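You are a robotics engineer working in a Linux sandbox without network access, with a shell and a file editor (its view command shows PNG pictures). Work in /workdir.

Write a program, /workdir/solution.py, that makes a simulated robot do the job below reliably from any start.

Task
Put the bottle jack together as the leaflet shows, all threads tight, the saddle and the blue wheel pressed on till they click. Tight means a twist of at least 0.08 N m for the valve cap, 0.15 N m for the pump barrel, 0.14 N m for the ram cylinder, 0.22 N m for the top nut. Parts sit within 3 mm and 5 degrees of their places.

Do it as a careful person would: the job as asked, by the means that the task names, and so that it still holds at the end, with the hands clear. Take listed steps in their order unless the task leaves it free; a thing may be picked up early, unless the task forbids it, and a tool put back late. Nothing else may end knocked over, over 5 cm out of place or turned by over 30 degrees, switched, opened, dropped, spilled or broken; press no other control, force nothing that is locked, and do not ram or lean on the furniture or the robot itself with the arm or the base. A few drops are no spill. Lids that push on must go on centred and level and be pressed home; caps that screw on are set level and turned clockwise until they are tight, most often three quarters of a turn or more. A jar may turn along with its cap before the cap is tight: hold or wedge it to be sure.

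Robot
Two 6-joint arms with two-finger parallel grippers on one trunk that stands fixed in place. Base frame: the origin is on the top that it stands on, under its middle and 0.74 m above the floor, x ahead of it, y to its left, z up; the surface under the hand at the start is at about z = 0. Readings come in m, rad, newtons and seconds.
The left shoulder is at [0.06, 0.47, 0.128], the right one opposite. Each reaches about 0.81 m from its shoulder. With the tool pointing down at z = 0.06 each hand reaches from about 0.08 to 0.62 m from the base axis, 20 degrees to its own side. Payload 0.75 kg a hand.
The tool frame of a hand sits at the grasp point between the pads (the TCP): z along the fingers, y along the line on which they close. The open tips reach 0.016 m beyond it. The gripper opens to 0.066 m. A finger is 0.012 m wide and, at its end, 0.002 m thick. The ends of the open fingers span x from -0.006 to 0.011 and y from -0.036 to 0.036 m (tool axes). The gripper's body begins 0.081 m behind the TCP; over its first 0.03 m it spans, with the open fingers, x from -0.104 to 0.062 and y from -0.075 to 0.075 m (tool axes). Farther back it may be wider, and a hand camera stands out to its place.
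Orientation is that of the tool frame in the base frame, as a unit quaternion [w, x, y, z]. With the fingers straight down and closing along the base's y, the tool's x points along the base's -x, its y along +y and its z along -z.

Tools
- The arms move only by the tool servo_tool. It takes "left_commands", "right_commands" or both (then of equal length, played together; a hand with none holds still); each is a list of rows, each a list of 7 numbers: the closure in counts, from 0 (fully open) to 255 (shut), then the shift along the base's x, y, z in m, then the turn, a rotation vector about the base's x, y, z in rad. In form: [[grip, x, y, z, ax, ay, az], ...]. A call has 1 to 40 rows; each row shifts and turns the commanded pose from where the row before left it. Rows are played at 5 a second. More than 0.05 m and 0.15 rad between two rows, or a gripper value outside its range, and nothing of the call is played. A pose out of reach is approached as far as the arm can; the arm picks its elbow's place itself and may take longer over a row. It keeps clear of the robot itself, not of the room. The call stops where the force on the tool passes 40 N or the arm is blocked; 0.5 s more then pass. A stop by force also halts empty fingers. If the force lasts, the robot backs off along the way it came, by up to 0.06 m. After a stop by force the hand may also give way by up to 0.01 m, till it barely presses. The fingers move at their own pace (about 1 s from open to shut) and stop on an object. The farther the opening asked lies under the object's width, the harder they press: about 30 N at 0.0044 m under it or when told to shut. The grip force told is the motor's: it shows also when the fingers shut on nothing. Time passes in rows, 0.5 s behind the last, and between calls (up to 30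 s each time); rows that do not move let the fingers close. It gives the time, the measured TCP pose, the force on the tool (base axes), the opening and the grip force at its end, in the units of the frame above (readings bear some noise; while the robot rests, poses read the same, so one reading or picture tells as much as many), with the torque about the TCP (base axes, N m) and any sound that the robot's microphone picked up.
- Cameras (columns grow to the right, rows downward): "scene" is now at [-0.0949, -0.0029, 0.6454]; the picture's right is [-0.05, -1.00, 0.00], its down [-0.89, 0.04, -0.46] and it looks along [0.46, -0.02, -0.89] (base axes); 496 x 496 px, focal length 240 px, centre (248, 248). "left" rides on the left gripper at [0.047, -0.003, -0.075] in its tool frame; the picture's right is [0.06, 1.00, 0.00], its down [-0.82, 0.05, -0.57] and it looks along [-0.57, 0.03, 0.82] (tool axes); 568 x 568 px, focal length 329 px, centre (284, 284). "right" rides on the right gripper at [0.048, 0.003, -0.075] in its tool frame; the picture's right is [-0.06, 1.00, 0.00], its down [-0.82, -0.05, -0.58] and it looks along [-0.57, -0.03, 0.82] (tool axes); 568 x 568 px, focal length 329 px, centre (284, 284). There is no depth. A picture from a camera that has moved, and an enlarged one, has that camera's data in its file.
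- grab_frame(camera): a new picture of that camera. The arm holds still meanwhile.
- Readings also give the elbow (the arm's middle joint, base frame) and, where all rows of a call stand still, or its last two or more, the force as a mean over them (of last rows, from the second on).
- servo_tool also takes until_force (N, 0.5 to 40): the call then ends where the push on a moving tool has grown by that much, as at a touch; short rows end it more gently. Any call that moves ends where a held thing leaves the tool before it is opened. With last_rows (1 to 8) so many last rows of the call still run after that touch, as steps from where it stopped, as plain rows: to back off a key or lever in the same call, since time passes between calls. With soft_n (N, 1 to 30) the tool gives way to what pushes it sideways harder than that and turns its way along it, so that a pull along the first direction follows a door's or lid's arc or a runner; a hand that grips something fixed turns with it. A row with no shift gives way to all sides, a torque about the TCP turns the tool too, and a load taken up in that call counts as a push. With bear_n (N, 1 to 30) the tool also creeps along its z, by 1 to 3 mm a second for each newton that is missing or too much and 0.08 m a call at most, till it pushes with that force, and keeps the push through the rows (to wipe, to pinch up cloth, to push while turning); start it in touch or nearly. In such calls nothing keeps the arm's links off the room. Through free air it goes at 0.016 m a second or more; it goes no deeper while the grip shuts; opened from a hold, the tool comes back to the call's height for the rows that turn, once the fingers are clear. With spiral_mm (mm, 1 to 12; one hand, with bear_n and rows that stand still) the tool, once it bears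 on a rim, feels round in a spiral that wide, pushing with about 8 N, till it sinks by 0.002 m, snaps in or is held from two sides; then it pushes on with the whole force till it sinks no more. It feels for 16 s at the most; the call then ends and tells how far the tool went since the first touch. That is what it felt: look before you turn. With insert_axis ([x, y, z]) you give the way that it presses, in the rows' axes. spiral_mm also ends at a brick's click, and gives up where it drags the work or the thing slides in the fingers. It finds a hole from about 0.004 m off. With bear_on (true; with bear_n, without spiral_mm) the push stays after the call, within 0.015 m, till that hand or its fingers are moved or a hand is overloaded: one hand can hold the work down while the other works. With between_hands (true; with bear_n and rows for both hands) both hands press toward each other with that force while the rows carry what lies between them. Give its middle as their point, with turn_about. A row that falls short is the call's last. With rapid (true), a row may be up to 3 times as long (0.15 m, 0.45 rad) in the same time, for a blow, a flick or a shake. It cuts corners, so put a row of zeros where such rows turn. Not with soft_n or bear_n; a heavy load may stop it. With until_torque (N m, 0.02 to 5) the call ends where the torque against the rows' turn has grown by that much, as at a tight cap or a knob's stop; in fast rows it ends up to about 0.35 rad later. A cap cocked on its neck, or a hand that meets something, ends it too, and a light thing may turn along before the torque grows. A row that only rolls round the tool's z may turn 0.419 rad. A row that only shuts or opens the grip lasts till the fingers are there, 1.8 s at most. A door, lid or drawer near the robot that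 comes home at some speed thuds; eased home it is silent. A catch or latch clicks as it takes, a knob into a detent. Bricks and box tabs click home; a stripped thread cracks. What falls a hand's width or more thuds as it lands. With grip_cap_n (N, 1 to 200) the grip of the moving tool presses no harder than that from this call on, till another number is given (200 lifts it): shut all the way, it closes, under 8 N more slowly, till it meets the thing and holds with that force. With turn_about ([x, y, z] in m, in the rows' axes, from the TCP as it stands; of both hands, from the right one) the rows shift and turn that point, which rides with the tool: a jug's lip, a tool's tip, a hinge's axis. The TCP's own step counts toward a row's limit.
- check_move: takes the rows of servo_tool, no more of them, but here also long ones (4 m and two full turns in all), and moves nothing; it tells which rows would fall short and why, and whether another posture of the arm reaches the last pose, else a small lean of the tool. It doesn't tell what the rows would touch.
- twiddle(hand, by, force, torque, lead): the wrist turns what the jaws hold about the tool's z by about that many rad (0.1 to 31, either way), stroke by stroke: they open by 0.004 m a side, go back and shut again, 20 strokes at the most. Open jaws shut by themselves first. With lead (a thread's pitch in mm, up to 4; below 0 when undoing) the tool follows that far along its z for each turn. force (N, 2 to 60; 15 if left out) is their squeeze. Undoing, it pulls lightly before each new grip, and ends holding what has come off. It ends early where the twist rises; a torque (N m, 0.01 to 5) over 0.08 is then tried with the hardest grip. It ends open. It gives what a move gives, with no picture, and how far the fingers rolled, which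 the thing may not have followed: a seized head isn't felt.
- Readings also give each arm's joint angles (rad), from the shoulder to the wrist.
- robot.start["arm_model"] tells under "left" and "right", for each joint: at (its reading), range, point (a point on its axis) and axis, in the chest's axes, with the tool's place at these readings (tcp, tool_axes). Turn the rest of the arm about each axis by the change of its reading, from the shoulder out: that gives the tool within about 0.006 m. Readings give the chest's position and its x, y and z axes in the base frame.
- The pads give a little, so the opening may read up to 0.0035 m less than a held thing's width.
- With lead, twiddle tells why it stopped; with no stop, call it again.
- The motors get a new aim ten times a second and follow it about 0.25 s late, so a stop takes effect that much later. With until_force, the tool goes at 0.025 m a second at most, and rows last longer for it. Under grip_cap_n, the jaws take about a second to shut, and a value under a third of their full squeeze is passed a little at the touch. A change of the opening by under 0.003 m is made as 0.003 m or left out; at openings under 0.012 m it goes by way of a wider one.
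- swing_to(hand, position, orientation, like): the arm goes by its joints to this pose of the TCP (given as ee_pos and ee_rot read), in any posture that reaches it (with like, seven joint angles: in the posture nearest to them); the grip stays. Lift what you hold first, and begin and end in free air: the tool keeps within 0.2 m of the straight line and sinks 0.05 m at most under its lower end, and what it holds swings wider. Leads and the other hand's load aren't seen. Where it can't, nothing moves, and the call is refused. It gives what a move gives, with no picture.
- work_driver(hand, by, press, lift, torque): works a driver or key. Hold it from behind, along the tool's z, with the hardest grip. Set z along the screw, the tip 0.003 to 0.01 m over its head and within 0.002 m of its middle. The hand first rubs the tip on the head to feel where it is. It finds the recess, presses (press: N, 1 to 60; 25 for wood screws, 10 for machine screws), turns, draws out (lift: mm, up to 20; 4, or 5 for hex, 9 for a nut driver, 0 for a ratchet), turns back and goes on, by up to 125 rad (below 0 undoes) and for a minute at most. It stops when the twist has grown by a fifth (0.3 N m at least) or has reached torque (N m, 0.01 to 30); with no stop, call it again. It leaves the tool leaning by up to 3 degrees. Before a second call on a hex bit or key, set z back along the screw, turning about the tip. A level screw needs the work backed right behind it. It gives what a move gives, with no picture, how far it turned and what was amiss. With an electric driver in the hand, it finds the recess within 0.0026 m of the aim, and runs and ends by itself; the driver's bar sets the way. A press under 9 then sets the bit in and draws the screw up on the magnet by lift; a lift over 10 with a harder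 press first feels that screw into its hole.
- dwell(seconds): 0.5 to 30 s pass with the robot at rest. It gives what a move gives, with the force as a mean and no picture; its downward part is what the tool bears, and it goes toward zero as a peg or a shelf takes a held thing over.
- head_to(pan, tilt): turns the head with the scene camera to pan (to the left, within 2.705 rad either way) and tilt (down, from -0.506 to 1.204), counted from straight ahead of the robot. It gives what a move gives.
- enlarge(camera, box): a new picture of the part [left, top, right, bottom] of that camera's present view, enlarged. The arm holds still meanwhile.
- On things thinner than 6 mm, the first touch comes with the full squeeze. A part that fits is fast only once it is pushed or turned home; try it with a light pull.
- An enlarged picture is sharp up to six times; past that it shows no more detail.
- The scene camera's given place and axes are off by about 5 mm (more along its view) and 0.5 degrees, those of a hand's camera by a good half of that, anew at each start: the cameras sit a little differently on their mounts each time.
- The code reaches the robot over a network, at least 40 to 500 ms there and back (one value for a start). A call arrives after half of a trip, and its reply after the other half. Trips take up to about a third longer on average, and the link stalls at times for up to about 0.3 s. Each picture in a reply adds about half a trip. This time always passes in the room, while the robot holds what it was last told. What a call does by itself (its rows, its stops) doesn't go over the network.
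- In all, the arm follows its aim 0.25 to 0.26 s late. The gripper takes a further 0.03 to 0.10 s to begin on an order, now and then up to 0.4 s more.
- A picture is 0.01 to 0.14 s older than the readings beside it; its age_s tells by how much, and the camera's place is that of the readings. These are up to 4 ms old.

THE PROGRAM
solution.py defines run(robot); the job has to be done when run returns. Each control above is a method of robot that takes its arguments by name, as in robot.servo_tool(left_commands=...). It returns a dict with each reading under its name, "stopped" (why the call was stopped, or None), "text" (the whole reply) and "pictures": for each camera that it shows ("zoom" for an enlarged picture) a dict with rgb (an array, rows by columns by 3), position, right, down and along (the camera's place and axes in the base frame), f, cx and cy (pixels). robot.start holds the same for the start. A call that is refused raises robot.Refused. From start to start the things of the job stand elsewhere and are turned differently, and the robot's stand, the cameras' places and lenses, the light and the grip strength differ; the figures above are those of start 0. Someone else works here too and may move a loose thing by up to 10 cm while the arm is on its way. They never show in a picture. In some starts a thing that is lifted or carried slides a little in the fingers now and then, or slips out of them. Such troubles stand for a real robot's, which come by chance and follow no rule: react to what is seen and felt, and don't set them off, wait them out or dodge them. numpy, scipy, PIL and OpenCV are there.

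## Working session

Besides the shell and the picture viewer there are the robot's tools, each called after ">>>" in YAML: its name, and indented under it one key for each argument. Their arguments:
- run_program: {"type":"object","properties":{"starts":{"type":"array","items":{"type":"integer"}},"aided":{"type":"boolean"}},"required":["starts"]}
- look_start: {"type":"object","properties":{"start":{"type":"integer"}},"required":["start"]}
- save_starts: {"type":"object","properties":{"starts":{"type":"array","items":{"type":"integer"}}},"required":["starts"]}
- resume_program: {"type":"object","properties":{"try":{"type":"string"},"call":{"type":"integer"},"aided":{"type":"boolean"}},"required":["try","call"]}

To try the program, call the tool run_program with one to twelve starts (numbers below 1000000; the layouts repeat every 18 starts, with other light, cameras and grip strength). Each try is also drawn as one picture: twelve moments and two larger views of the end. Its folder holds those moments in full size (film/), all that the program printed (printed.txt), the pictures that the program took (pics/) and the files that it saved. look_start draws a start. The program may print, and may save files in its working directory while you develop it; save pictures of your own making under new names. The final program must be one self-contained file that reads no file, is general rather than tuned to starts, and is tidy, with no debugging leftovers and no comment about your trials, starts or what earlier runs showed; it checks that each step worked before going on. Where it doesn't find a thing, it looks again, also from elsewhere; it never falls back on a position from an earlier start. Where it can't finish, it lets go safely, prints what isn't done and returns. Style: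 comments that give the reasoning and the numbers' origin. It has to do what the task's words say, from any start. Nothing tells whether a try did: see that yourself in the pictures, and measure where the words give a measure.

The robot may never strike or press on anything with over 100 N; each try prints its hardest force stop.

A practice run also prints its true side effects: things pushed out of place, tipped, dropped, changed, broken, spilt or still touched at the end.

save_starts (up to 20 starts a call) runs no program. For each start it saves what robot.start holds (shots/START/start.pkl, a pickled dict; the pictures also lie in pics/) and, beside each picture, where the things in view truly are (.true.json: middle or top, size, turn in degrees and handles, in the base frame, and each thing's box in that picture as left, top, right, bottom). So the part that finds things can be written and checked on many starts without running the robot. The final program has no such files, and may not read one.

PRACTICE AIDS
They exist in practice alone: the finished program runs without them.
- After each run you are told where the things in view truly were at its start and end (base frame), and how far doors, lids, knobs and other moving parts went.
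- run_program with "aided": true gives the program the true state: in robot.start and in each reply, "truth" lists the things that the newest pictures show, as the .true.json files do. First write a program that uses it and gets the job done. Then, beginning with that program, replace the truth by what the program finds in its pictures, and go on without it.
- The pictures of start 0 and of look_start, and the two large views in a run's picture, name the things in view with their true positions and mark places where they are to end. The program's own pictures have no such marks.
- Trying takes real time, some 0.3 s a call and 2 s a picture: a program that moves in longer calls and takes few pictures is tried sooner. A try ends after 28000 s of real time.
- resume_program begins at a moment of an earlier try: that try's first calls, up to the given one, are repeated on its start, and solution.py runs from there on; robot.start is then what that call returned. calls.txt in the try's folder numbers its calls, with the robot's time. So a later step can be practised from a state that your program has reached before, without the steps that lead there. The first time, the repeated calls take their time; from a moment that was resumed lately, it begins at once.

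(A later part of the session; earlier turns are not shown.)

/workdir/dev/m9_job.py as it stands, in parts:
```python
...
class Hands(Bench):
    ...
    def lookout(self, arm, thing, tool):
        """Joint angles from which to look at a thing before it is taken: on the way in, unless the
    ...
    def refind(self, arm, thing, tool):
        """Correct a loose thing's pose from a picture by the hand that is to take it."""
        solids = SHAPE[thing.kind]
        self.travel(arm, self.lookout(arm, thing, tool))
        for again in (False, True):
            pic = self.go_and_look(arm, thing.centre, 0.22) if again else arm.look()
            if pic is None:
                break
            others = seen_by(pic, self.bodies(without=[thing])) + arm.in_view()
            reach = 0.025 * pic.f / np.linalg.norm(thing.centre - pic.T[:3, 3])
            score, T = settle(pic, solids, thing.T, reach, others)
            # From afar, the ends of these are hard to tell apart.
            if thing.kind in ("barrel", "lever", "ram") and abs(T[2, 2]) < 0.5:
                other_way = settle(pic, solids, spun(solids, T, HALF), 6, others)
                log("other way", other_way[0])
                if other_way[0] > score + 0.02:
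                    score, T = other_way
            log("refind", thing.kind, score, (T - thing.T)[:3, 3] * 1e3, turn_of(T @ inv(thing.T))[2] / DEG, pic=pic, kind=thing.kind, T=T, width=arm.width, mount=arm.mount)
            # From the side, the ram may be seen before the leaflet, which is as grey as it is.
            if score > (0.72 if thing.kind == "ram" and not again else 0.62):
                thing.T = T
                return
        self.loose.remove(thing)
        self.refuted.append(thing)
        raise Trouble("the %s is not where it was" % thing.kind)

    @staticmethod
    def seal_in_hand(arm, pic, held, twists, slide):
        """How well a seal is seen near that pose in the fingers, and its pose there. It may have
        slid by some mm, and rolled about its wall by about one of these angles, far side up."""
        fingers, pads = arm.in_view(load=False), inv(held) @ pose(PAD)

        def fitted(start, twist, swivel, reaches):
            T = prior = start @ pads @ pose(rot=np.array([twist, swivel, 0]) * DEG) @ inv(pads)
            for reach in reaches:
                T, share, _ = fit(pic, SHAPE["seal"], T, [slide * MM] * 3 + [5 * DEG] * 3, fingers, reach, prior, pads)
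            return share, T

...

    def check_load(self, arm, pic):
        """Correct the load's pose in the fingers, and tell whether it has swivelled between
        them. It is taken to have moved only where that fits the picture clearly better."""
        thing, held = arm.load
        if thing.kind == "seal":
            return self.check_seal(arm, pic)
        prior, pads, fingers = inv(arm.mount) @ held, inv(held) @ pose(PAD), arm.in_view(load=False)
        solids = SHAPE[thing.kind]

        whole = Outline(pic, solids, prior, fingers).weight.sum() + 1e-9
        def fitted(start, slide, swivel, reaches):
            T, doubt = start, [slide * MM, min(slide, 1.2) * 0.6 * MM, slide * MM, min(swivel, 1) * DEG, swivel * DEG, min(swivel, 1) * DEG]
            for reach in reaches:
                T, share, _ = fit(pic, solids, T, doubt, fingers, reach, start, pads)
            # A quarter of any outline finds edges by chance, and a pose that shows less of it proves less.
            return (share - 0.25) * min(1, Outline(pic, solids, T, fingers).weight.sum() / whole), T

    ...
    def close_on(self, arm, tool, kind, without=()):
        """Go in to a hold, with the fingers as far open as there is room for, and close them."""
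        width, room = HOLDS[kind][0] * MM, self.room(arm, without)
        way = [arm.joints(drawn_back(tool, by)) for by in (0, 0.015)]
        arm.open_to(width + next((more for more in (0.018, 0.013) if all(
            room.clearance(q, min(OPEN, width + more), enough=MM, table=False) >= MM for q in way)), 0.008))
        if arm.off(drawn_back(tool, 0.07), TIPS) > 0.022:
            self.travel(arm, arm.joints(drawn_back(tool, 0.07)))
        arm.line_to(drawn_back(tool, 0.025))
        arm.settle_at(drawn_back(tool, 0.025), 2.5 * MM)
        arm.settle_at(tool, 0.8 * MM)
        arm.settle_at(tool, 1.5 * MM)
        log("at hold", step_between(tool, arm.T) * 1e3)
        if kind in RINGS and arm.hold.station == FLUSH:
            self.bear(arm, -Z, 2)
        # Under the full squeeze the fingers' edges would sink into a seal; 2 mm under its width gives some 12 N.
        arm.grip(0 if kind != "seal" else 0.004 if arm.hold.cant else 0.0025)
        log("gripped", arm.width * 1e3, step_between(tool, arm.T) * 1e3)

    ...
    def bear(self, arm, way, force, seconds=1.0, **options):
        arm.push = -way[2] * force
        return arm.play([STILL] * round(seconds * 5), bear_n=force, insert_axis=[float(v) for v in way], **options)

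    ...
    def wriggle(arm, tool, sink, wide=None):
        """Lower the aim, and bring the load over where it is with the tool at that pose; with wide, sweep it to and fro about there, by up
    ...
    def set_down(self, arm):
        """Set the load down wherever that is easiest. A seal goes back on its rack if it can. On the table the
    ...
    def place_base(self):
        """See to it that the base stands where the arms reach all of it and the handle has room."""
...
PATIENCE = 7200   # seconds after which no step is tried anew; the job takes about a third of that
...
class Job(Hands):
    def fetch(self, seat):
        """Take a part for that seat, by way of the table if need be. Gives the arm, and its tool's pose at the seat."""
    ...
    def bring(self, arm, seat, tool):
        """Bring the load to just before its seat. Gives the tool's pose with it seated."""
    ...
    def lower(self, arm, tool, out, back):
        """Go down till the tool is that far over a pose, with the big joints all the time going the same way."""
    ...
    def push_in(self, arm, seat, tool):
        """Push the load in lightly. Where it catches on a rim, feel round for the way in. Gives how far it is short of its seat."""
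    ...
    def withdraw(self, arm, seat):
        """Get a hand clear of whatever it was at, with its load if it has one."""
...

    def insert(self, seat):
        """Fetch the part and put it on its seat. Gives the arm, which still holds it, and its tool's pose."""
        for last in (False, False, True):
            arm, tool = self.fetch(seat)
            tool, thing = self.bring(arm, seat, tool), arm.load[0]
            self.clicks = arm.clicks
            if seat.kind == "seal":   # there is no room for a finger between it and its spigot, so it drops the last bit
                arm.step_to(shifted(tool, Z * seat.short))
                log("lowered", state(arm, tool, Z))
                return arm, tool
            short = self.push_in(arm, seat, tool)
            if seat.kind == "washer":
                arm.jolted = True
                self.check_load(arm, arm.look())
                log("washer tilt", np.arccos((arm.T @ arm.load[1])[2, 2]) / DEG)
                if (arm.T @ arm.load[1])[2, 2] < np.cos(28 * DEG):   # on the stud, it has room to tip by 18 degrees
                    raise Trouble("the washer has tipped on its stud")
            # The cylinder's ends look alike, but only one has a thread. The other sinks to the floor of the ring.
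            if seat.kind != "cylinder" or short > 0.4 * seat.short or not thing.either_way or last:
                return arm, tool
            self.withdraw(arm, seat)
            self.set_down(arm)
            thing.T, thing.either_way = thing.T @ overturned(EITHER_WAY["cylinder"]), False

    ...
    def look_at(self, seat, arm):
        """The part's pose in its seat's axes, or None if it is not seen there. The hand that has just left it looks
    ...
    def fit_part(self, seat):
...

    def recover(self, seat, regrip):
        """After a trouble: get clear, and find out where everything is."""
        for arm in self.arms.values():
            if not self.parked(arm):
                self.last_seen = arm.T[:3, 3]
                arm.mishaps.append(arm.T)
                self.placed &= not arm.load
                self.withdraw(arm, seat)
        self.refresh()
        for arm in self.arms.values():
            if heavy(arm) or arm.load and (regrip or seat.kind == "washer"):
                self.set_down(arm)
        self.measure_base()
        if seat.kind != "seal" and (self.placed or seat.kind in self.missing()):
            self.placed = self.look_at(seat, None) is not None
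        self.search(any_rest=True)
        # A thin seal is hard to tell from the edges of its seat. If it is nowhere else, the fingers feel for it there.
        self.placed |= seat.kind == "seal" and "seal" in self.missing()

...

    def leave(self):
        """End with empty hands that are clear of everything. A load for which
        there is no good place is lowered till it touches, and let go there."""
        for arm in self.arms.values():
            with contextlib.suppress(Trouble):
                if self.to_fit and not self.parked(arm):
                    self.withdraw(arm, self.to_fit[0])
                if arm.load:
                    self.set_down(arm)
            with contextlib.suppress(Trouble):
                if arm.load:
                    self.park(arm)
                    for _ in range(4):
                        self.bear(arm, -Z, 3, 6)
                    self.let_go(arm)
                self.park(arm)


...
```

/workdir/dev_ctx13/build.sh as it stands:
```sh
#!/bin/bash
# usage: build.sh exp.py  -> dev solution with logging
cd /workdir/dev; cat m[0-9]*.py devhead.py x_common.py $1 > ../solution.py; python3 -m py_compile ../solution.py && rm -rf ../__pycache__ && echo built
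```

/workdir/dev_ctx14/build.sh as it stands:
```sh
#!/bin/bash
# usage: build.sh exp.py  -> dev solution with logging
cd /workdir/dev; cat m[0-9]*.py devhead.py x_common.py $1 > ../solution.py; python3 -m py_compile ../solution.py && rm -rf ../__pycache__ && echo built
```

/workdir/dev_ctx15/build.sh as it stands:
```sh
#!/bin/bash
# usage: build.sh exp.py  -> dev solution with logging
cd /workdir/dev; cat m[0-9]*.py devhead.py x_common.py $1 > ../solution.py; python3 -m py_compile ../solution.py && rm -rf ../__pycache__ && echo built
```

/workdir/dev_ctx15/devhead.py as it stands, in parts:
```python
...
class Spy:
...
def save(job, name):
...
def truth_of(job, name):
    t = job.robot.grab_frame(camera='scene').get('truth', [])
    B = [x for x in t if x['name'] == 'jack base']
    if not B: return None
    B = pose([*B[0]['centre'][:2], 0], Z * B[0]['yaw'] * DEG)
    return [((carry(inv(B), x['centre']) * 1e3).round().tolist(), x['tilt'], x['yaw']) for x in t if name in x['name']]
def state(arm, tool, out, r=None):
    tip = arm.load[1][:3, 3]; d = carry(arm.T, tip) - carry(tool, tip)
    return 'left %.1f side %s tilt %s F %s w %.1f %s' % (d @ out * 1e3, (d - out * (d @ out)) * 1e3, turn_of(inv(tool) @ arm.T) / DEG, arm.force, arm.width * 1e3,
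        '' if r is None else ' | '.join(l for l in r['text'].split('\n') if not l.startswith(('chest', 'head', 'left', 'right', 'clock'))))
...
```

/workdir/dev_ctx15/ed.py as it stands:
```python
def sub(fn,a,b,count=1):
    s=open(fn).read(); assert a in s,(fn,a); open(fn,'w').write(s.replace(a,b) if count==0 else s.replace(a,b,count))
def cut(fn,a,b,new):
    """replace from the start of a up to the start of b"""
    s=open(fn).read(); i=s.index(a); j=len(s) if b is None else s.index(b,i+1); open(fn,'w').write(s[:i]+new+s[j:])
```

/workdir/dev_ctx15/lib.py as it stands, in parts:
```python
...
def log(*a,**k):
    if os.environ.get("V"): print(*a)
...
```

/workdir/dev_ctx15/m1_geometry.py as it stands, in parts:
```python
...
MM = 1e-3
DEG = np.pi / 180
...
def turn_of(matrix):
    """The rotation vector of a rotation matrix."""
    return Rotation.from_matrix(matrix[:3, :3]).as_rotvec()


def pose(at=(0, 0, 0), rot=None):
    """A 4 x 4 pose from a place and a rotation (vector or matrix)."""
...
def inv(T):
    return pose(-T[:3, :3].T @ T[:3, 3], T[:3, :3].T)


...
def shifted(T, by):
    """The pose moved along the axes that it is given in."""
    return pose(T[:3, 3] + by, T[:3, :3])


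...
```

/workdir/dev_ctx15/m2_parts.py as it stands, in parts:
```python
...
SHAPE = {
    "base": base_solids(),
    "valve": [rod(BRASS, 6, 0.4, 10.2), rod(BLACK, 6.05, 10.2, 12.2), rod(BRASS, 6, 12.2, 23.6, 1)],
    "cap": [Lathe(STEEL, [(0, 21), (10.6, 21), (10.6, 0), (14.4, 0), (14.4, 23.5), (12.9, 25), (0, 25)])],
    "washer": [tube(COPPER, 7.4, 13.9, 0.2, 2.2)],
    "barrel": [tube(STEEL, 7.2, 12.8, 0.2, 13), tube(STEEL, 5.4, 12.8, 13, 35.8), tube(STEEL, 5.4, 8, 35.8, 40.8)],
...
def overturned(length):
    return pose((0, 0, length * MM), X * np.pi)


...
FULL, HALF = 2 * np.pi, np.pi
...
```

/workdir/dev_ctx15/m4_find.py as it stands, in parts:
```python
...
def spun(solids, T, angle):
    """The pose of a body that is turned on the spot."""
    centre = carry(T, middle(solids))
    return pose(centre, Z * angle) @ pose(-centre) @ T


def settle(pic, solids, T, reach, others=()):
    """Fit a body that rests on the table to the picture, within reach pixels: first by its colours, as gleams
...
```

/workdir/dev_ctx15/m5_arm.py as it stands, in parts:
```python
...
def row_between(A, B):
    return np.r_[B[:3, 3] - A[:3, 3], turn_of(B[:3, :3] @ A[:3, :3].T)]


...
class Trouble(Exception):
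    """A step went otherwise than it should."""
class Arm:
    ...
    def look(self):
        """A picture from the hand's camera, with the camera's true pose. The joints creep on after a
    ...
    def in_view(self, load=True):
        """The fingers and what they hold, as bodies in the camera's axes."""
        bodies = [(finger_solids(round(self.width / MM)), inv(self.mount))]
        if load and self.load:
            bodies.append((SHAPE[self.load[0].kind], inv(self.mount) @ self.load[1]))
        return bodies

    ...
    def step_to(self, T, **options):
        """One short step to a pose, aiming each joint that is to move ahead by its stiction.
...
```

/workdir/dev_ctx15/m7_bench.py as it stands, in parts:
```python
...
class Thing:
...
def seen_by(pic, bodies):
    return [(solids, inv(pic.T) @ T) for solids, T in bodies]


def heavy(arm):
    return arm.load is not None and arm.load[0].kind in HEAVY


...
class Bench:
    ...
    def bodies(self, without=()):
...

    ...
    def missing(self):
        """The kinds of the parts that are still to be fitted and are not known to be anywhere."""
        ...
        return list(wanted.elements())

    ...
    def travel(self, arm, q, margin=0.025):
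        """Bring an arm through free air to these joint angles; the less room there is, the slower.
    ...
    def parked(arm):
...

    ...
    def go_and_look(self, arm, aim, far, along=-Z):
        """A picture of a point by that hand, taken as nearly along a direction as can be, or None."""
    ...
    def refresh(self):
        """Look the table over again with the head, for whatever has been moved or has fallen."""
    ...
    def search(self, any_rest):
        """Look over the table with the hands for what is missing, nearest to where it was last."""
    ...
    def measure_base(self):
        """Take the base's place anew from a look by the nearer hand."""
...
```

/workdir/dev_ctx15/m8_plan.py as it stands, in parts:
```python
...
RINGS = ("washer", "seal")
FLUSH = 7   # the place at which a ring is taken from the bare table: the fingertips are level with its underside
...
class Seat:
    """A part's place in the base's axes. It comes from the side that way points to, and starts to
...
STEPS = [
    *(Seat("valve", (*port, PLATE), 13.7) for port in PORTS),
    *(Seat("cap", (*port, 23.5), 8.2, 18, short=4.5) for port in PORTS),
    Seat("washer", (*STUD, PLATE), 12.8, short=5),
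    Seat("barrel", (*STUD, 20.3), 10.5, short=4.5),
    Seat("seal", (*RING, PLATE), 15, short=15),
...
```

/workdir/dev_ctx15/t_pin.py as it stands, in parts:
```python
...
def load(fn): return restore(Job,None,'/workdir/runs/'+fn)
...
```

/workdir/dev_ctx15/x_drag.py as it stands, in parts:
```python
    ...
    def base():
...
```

```bash
cd /workdir/dev; cat > /tmp/e.py <<'F'
from ed import *
f='m9_job.py'
cut(f,'''        solids = SHAPE[thing.kind]
        self.travel(arm, self.lookout(arm, thing, tool))''','''    @staticmethod
    def seal_in_hand''','''        solids, found = SHAPE[thing.kind], False
        self.travel(arm, self.lookout(arm, thing, tool))
        for again in (False, True):
            pic = self.go_and_look(arm, thing.centre, 0.22) if again else arm.look()
            if pic is None:
                break
            others = seen_by(pic, self.bodies(without=[thing])) + arm.in_view()
            reach = 0.025 * pic.f / np.linalg.norm(thing.centre - pic.T[:3, 3])
            (score, T), margin = settle(pic, solids, thing.T, reach, others), 1
            # From afar or end on, the ends of these are hard to tell apart.
            if thing.kind == "barrel" or thing.kind in ("lever", "ram") and abs(T[2, 2]) < 0.5:
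                other_way = settle(pic, solids, spun(solids, T, HALF) if abs(T[2, 2]) < 0.5 else T @ overturned(41), 6, others)
                log("other way", other_way[0])
                margin = abs(other_way[0] - score)
                if other_way[0] > score + 0.02:
                    score, T = other_way
            log("refind", thing.kind, score, (T - thing.T)[:3, 3] * 1e3, turn_of(T @ inv(thing.T))[2] / DEG, pic=pic, kind=thing.kind, T=T, width=arm.width, mount=arm.mount)
            # From the side, the ram may be seen before the leaflet, which is as grey as it is.
            if score > (0.72 if thing.kind == "ram" and not again else 0.62):
                thing.T, found = T, True
                if margin > 0.035:
                    break
        if not found:
            self.loose.remove(thing)
            self.refuted.append(thing)
            raise Trouble("the %s is not where it was" % thing.kind)

''')
sub(f,'''        if kind in RINGS and arm.hold.station == FLUSH:
            self.bear(arm, -Z, 2)
''','''        if kind in RINGS and arm.hold.station == FLUSH:   # a millimetre over the table, the tips would slip off it
            self.bear(arm, -Z, 6, 2)
''')
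sub(f,'''    def check_load(self, arm, pic):
        """Correct the load's pose''','''    def check_load(self, arm, pic):
        """Correct the load's pose''')
cut(f,'''    def insert(self, seat):''','''            # The cylinder's ends look alike''','''    def flatten(self, arm, seat, tool):
        """Press the washer, which may have tipped in the fingers, level on the stud's top. It comes
        down 4 mm toward one finger, so that it meets the stud on both sides of the line that it tips about."""
        beside = Seat("washer", seat.T[:3, 3] / MM + (inv(self.base.T) @ tool)[:3, 1] * 4 + Z * 4, seat.depth / MM)
        arm.jolted = False
        tool = self.bring(arm, beside, tool)
        self.lower(arm, tool, Z, beside.depth - 0.003)
        reply = self.bear(arm, -Z, 7, 2.4)
        log("flatten", state(arm, tool, Z, reply))
        self.withdraw(arm, beside)
        arm.jolted = False

    def tips_washer(self, arm):
        """Whether the washer is tipped by more than it can be with the stud through it, which is 18 degrees."""
        load, hold, arm.jolted = arm.load, arm.hold, True
        self.check_load(arm, arm.look())
        level = (arm.T @ arm.load[1])[2, 2]
        log("washer tilt", np.arccos(level) / DEG)
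        arm.load, arm.hold = load, hold
        return level < np.cos(28 * DEG)

    def insert(self, seat):
        """Fetch the part and put it on its seat. Gives the arm, which still holds it, and its tool's pose."""
        for last in (False, False, True):
            arm, tool = self.fetch(seat)
            if seat.kind == "washer" and arm.jolted:
                self.flatten(arm, seat, tool)
            tool, thing = self.bring(arm, seat, tool), arm.load[0]
            self.clicks = arm.clicks
            if seat.kind == "seal":   # there is no room for a finger between it and its spigot, so it drops the last bit
                arm.step_to(shifted(tool, Z * seat.short))
                log("lowered", state(arm, tool, Z))
                return arm, tool
            short = self.push_in(arm, seat, tool)
            if seat.kind == "washer" and self.tips_washer(arm):
                raise Trouble("the washer has tipped on its stud")
''')
cut(f,'''    def recover(self, seat, regrip):''','''    def leave(self):''','''    def take_back(self):
        """Count the part that was fitted last as a loose one, so that it is put in anew."""
        seat = STEPS[-len(self.to_fit) - 1]
        self.base.fitted = self.base.fitted[:-len(seat.solids)]
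        self.to_fit.insert(0, seat)
        lie = self.look_at(seat, None)
        if lie is not None:
            self.loose.append(Thing(seat.kind, self.base.T @ seat.T @ lie))

    def recover(self, seat, failures):
        """After a trouble: get clear, and find out where everything is. Every second time a part that is still in the
        fingers is taken anew; the washer less often, as it is hard to get off the table. A pin that the holes have
        twice refused shows that the lever is not in line."""
        for arm in self.arms.values():
            if not self.parked(arm):
                self.last_seen = arm.T[:3, 3]
                arm.mishaps.append(arm.T)
                self.placed &= not arm.load
                self.withdraw(arm, seat)
        self.refresh()
        regrip = [arm for arm in self.arms.values() if heavy(arm) or arm.load and failures % (4 if seat.kind == "washer" else 2) == 0]
        for arm in regrip:
            self.set_down(arm)
        self.measure_base()
        if seat.kind != "seal" and (self.placed or seat.kind in self.missing()):
            self.placed = self.look_at(seat, None) is not None
        if seat.kind == "pin" and regrip:
            self.take_back()
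        self.search(any_rest=True)
        # A thin seal is hard to tell from the edges of its seat. If it is nowhere else, the fingers feel for it there.
        self.placed |= seat.kind == "seal" and "seal" in self.missing()

    def work(self):
        """Go through the steps. A step that goes wrong is tried again from what is then seen."""
        failures, troubled, settled = collections.Counter(), False, None
        while self.to_fit:
            try:
                if troubled:
                    self.recover(self.to_fit[0], failures[self.to_fit[0]])
                # The base slides by and by as parts are screwed and pushed in.
                moved = settled is None or np.linalg.norm(row_between(settled, self.base.T) * [1, 1, 0, 0, 0, 0.1]) > 0.006
                if (troubled or moved) and not any(arm.load for arm in self.arms.values()):
                    self.place_base()
                    settled = self.base.T
                    save(self, "placed")  # DEV
                self.fit_part(self.to_fit[0])
                troubled = False
                save(self, str(len(STEPS) - len(self.to_fit) - 1))  # DEV
            except Trouble as trouble:
                seat, troubled = self.to_fit[0], True
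                print("Trouble with the %s: %s." % (seat.kind, trouble))
                log("TROUBLE", trouble)
                failures[seat] += 1
                save(self, "trouble%d" % Spy.calls)  # DEV
                if failures[seat] > 8 or max(arm.clock for arm in self.arms.values()) > PATIENCE:
                    raise

''')
F
python3 - < /tmp/e.py; sed -n 300,407p m8_plan.py; cat t_fake.py | head -60
```

```text
                    return near[count - 1]
                break
    return None


def move_aside(bench, thing, places):
    """The move that takes a thing out of the way, and a hand's width from the base at each of its places, or None."""
    bodies = bench.bodies(without=[thing])
    spots = stages(rooms_of(bench, bodies + [([box(RED, -110, 110, -70, 70, 0, 60)], B) for B in places]
                            + [([rod(RED, 50, 0, 60)], upright(thing.T))]), thing.kind, [thing.centre])
    rooms = rooms_of(bench, bodies)
    starts, best = sites_of(rooms, thing), None
    for spot in spots:
        move = cheapest(Move(start, Site(rooms, thing.kind, spot.T), best.cost if best else np.inf) for start in starts)
        if move.cost < np.inf:
            best = move
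    return best


# ---------------------------------------------------------------- where the base is to stand

def handle_room(bench, B):
    """How much room the handle has on its way into a base at B."""
    seat = STEPS[-1]
    axis = carry(B @ seat.T, np.outer(np.linspace(0.02, 0.165 + seat.clear + 0.024, 12), Z))
    return Room(bench.arms["left"], [thing.body for thing in bench.fixtures]).gap(axis, 0.012)


def suits(bench, B, bound, shove):
    """Whether all steps that are left can be done on a base at B, none with a cost over the bound.
    Rings can't be handed over, as they are hard to take from the bare table. Once the tank is on, the base
    can hardly be slid any more, so the last steps must still be possible if the work shoves it by that much."""
    if handle_room(bench, B) < 0.008:
        return False
    rings = [thing for thing in bench.loose if thing.kind in RINGS and thing.T[2, 3] > 0.01]

    def site_of(n, T):
        base = Thing("base", T)
        base.fitted = bench.base.fitted + [solid for earlier in bench.to_fit[:n] for solid in earlier.solids]
        return seat_site(rooms_of(bench, [thing.body for thing in [base, *bench.fixtures]]), bench.to_fit[n], base)

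    for n, seat in reversed(list(enumerate(bench.to_fit))):
        site = site_of(n, B)
        shoved = [shifted(B, -shove * unit(B[:3, 3])) @ pose(rot=Z * side * shove / 0.1) for side in (-1, 1) if seat in STEPS[-5:]]
        if (not site.workable(bound) or not all(site_of(n, T).workable() for T in shoved)
                or any(Move(Site(site.rooms, ring.kind, ring.T), site, bound).cost > bound for ring in rings if ring.kind == seat.kind)):
            log("unsuited", seat.kind, B[:2, 3], yaw_of(B) / DEG)
            return False
    return True


class Slide:
    """The easiest way to slide the base to a goal, held low on its post. It is too heavy to be lifted."""

    def __init__(self, bench, goal):
        self.goal, self.cost = goal, np.inf
        self.places = [between(bench.base.T, goal, share) for share in np.linspace(0, 1, 7)]
        fixed = [thing.body for thing in bench.fixtures]
        sites = [Site(rooms_of(bench, fixed + [(bench.base.solids, B)]), "base", B) for B in self.places]
        for arm, lean, roll in itertools.product(bench.arms.values(), range(-45, 46, 15), range(0, 360, 90)):
            hold = pose(X * 22 * MM) @ hold_on(Hold(HOLDS["base"][1][0], lean * DEG), roll * DEG)
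            strains, ways = zip(*(site.strain(arm, site.T @ hold) for site in sites))
            # Pulling takes the arm's strength as a load does, so it keeps its elbow bent.
            if max(strains) < np.inf and np.abs(np.diff([way[0] for way in ways], axis=0)).max() < 1:
                cost = max(strains) + 6 * max(0, 0.95 + CRANK - min(way[0][2] for way in ways)) ** 2
                if cost < self.cost:
                    cost += max(site.squeeze(arm, way) for site, way in zip(sites, ways))
                if cost < self.cost:
                    self.cost, self.arm, self.hold, self.ways = cost, arm, hold, ways

    def in_the_way(self, bench):
        """The loose things that the base or the hand would meet."""
        def meets_hand(thing):
            room = Room(self.arm, [thing.body])
            return any(room.clearance(q, 0.05, enough=0.008) < 0.008 for q in [*self.ways[0], *self.ways[-1], *(w[0] for w in self.ways)])

        return [thing for thing in bench.loose if swept(self.places, carry(thing.T, skin_of(thing.kind))).any() or meets_hand(thing)]


def swept(places, points):
    """Which points come within 12 mm of the base's plate at one of its places."""
    return np.any([np.all(np.abs(carry(inv(B), points)[:, :2]) < [0.099, 0.059], axis=1) for B in places], axis=0)


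def best_slide(bench):
    """The least slide after which the base suits all steps well, if there is one. The left arm has to reach the
    base's middle with a bent elbow, as the rings are on its side. A part that is in the way counts like 8 cm of sliding."""
    start, room = bench.base.T, Room(bench.arms["left"], [thing.body for thing in bench.fixtures])
    rack = next((thing.centre for thing in bench.loose if thing.kind in RINGS), start[:3, 3])
    shoulder = bench.nearer_arm(rack).shoulder[:3, 3]
    skins = [carry(thing.T, skin_of(thing.kind)[::3]) for thing in bench.loose]
    rim, offers = np.array([(x, y, 10) for x, y in rounded(87, 47, 12)] + [(x, y, 10) for x in (-40, 0, 40) for y in (-47, 47)]) * MM, []
    for dx, dy, yaw in itertools.product(np.arange(-0.2, 0.21, 0.025), np.arange(-0.2, 0.21, 0.025), np.arange(-120, 121, 15) * DEG):
        B = shifted(start, [dx, dy, 0]) @ pose(rot=Z * yaw)
        if 0.28 < np.linalg.norm((carry(B, [RING[0] * MM, 0, 0]) - shoulder)[:2]) < 0.475 and handle_room(bench, B) > 0.03:
            places = [between(start, B, share) for share in np.linspace(0, 1, 5)]
            if room.gap(np.vstack([carry(place, rim) for place in places[1:]]), table=False) > 0.015:
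                hits = np.add.reduceat(swept(places, np.vstack(skins)), np.cumsum([0] + [len(skin) for skin in skins[:-1]]))
                length = np.hypot(dx, dy) + 0.08 * abs(yaw)
                offers.append((length + 0.08 * np.count_nonzero(hits), length, B))
    best, least = None, np.inf
    for guess, length, B in sorted(offers, key=lambda offer: offer[0])[:80]:
        if guess < least - 0.01:
            slide = Slide(bench, B)
            cost = length + 0.08 * len(slide.in_the_way(bench)) if slide.cost < np.inf else np.inf
            if cost < least - 0.01 and suits(bench, B, 1.35, 0.012):
                best, least = slide, cost
    return best
"""Control-flow smoke test with a kinematic stand-in robot; vision is skipped."""
from lib import *
import traceback
class Fake:
    class Refused(Exception): pass
    def __init__(self,job):
        self.job=job; self.n=0; self.rows=0
        self.T={s:tool_at(SHOULDER[s],a.read) for s,a in job.arms.items()}; self.w={s:a.width for s,a in job.arms.items()}
        self.floor=0; self.turn=0
    def servo_tool(self,**k):
        self.n+=1; stopped=None
        for s in self.T:
            rows=k.get(s+'_commands',[])
            assert len(rows)<=40
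            for r in rows:
                m=3 if k.get('rapid') else 1
                assert np.linalg.norm(r[1:4])<=0.05*m and np.linalg.norm(r[4:])<=0.15*m,r
                assert 0<=r[0]<=255
                self.T[s]=pose(self.T[s][:3,3]+r[1:4],turn(r[4:])@self.T[s][:3,:3]); self.rows+=1
                self.w[s]=0.066*(1-r[0]/255) if r[0]<255 else HOLDS[self.kind()][0]*MM
            if rows and 'bear_n' in k and self.job.to_fit and self.job.arms[s].load:
                a=self.job.arms[s]; seat=self.job.to_fit[0]; out=self.job.base.T[:3,:3]@seat.way
                off=(a.T@a.load[1]-self.job.base.T@seat.entry)[:3,3]
                if np.linalg.norm(np.cross(off,out))<0.005: self.T[s]=shifted(self.T[s],-out*max(0,off@out-seat.short))
            if rows and 'until_torque' in k:
                self.turn+=1
                if self.turn>3:
                    stopped='stopped by torque'
                    for r in rows[::-1]: self.T[s]=pose(self.T[s][:3,3]-r[1:4],turn(r[4:]).T@self.T[s][:3,:3])
            elif 'bear_n' in k: self.turn=0
        out=dict(clock=self.rows*0.2+self.n*0.7,stopped=stopped,text='heard: snap' if k.get('bear_n',0)>15 else '')
        for s,T in self.T.items():
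            x,y,z,w=Rotation.from_matrix(T[:3,:3]).as_quat()
            out.update({s+'_ee_pos':T[:3,3],s+'_ee_rot':[w,x,y,z],s+'_width':self.w[s],s+'_force':[0,0,0],s+'_moment':np.zeros(3)})
        return out
    def kind(self): return self.cur
def setup(state):
    job=restore(Job,None,'/workdir/runs/'+state)
    for a in job.arms.values(): a.read=PARKED[a.side]-a.offsets; a.aim_afresh(); a.load=None
    r=Fake(job); job.robot=r
    for a in job.arms.values(): a.robot=r
    return job,r
Arm.look=lambda self:None
Hands.check_load=lambda self,arm,pic:False
Hands.check_seal=lambda self,arm,pic:bool(TW and TW.pop())
TW=[0,1,0,1]
CL=[0.3,0.8,0.8]
Hands.seal_in_hand=staticmethod(lambda arm,pic,held,tw,sl:(CL.pop() if CL else 0.3,held))
Hands.check_base=lambda self,arm,pic,earlier=None:self.base.T
def refind(self,arm,thing,tool):
    self.robot.cur=thing.kind; self.travel(arm,self.lookout(arm,thing,tool))
Hands.refind=refind
LIES=[]
Job.look_at=lambda self,seat,arm:(LIES.pop(0) if LIES and seat.kind=='seal' else np.eye(4))
H=[]
_p=Hands.press
def press(self,arm,tool,force,done=lambda:False):
    arm.step_to(shifted(tool,Z*0.004)); return H.pop(0) if H else 0.004
Hands.press=press
import lib
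```

```bash
cd /workdir/dev; export OMP_NUM_THREADS=1; timeout 500 python3 t_fake.py 043_start54/state_0.pkl 2>&1 | tail -8; cat > x_steps.py <<'F'


def begin(job):
    push_in, count, luck = Job.push_in, collections.Counter(), np.random.default_rng(int(abs(job.arms["left"].mount[0, 3]) * 1e8)).random(4)
    log("luck", luck)
    def hooked(self, arm, seat, tool):
        count[seat.kind] += 1
        if seat.kind == "washer" and count["washer"] == 1 and luck[0] < 0.7:
            self.wriggle(arm, shifted(tool, tool[:3, 0] * 0.0035 * np.sign(luck[1] - 0.5)), 0.002, np.ones(2))
            self.bear(arm, -Z, 6, 2)
            log("RESULT tipped", truth_of(self, "washer"))
            if luck[2] < 0.45:
                self.withdraw(arm, seat); self.set_down(arm)
            raise Trouble("forced")
        if seat.kind == "washer":
            log("RESULT before", truth_of(self, "washer"))
        if seat.kind == "pin" and count["pin"] <= 2 and luck[3] < 0.4:
            raise Trouble("forced")
        return push_in(self, arm, seat, tool)
    Job.push_in = hooked
    return job
F
./build.sh x_steps.py
```

```text
plunger 25 3.0
lever 49 7.9
pin 40 9.1
handle 41 9.9
set down washer [0.1  0.28 0.  ]
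set down seal [0.37 0.17 0.02]
set down ram [ 0.15 -0.1   0.  ]
left None
built
```

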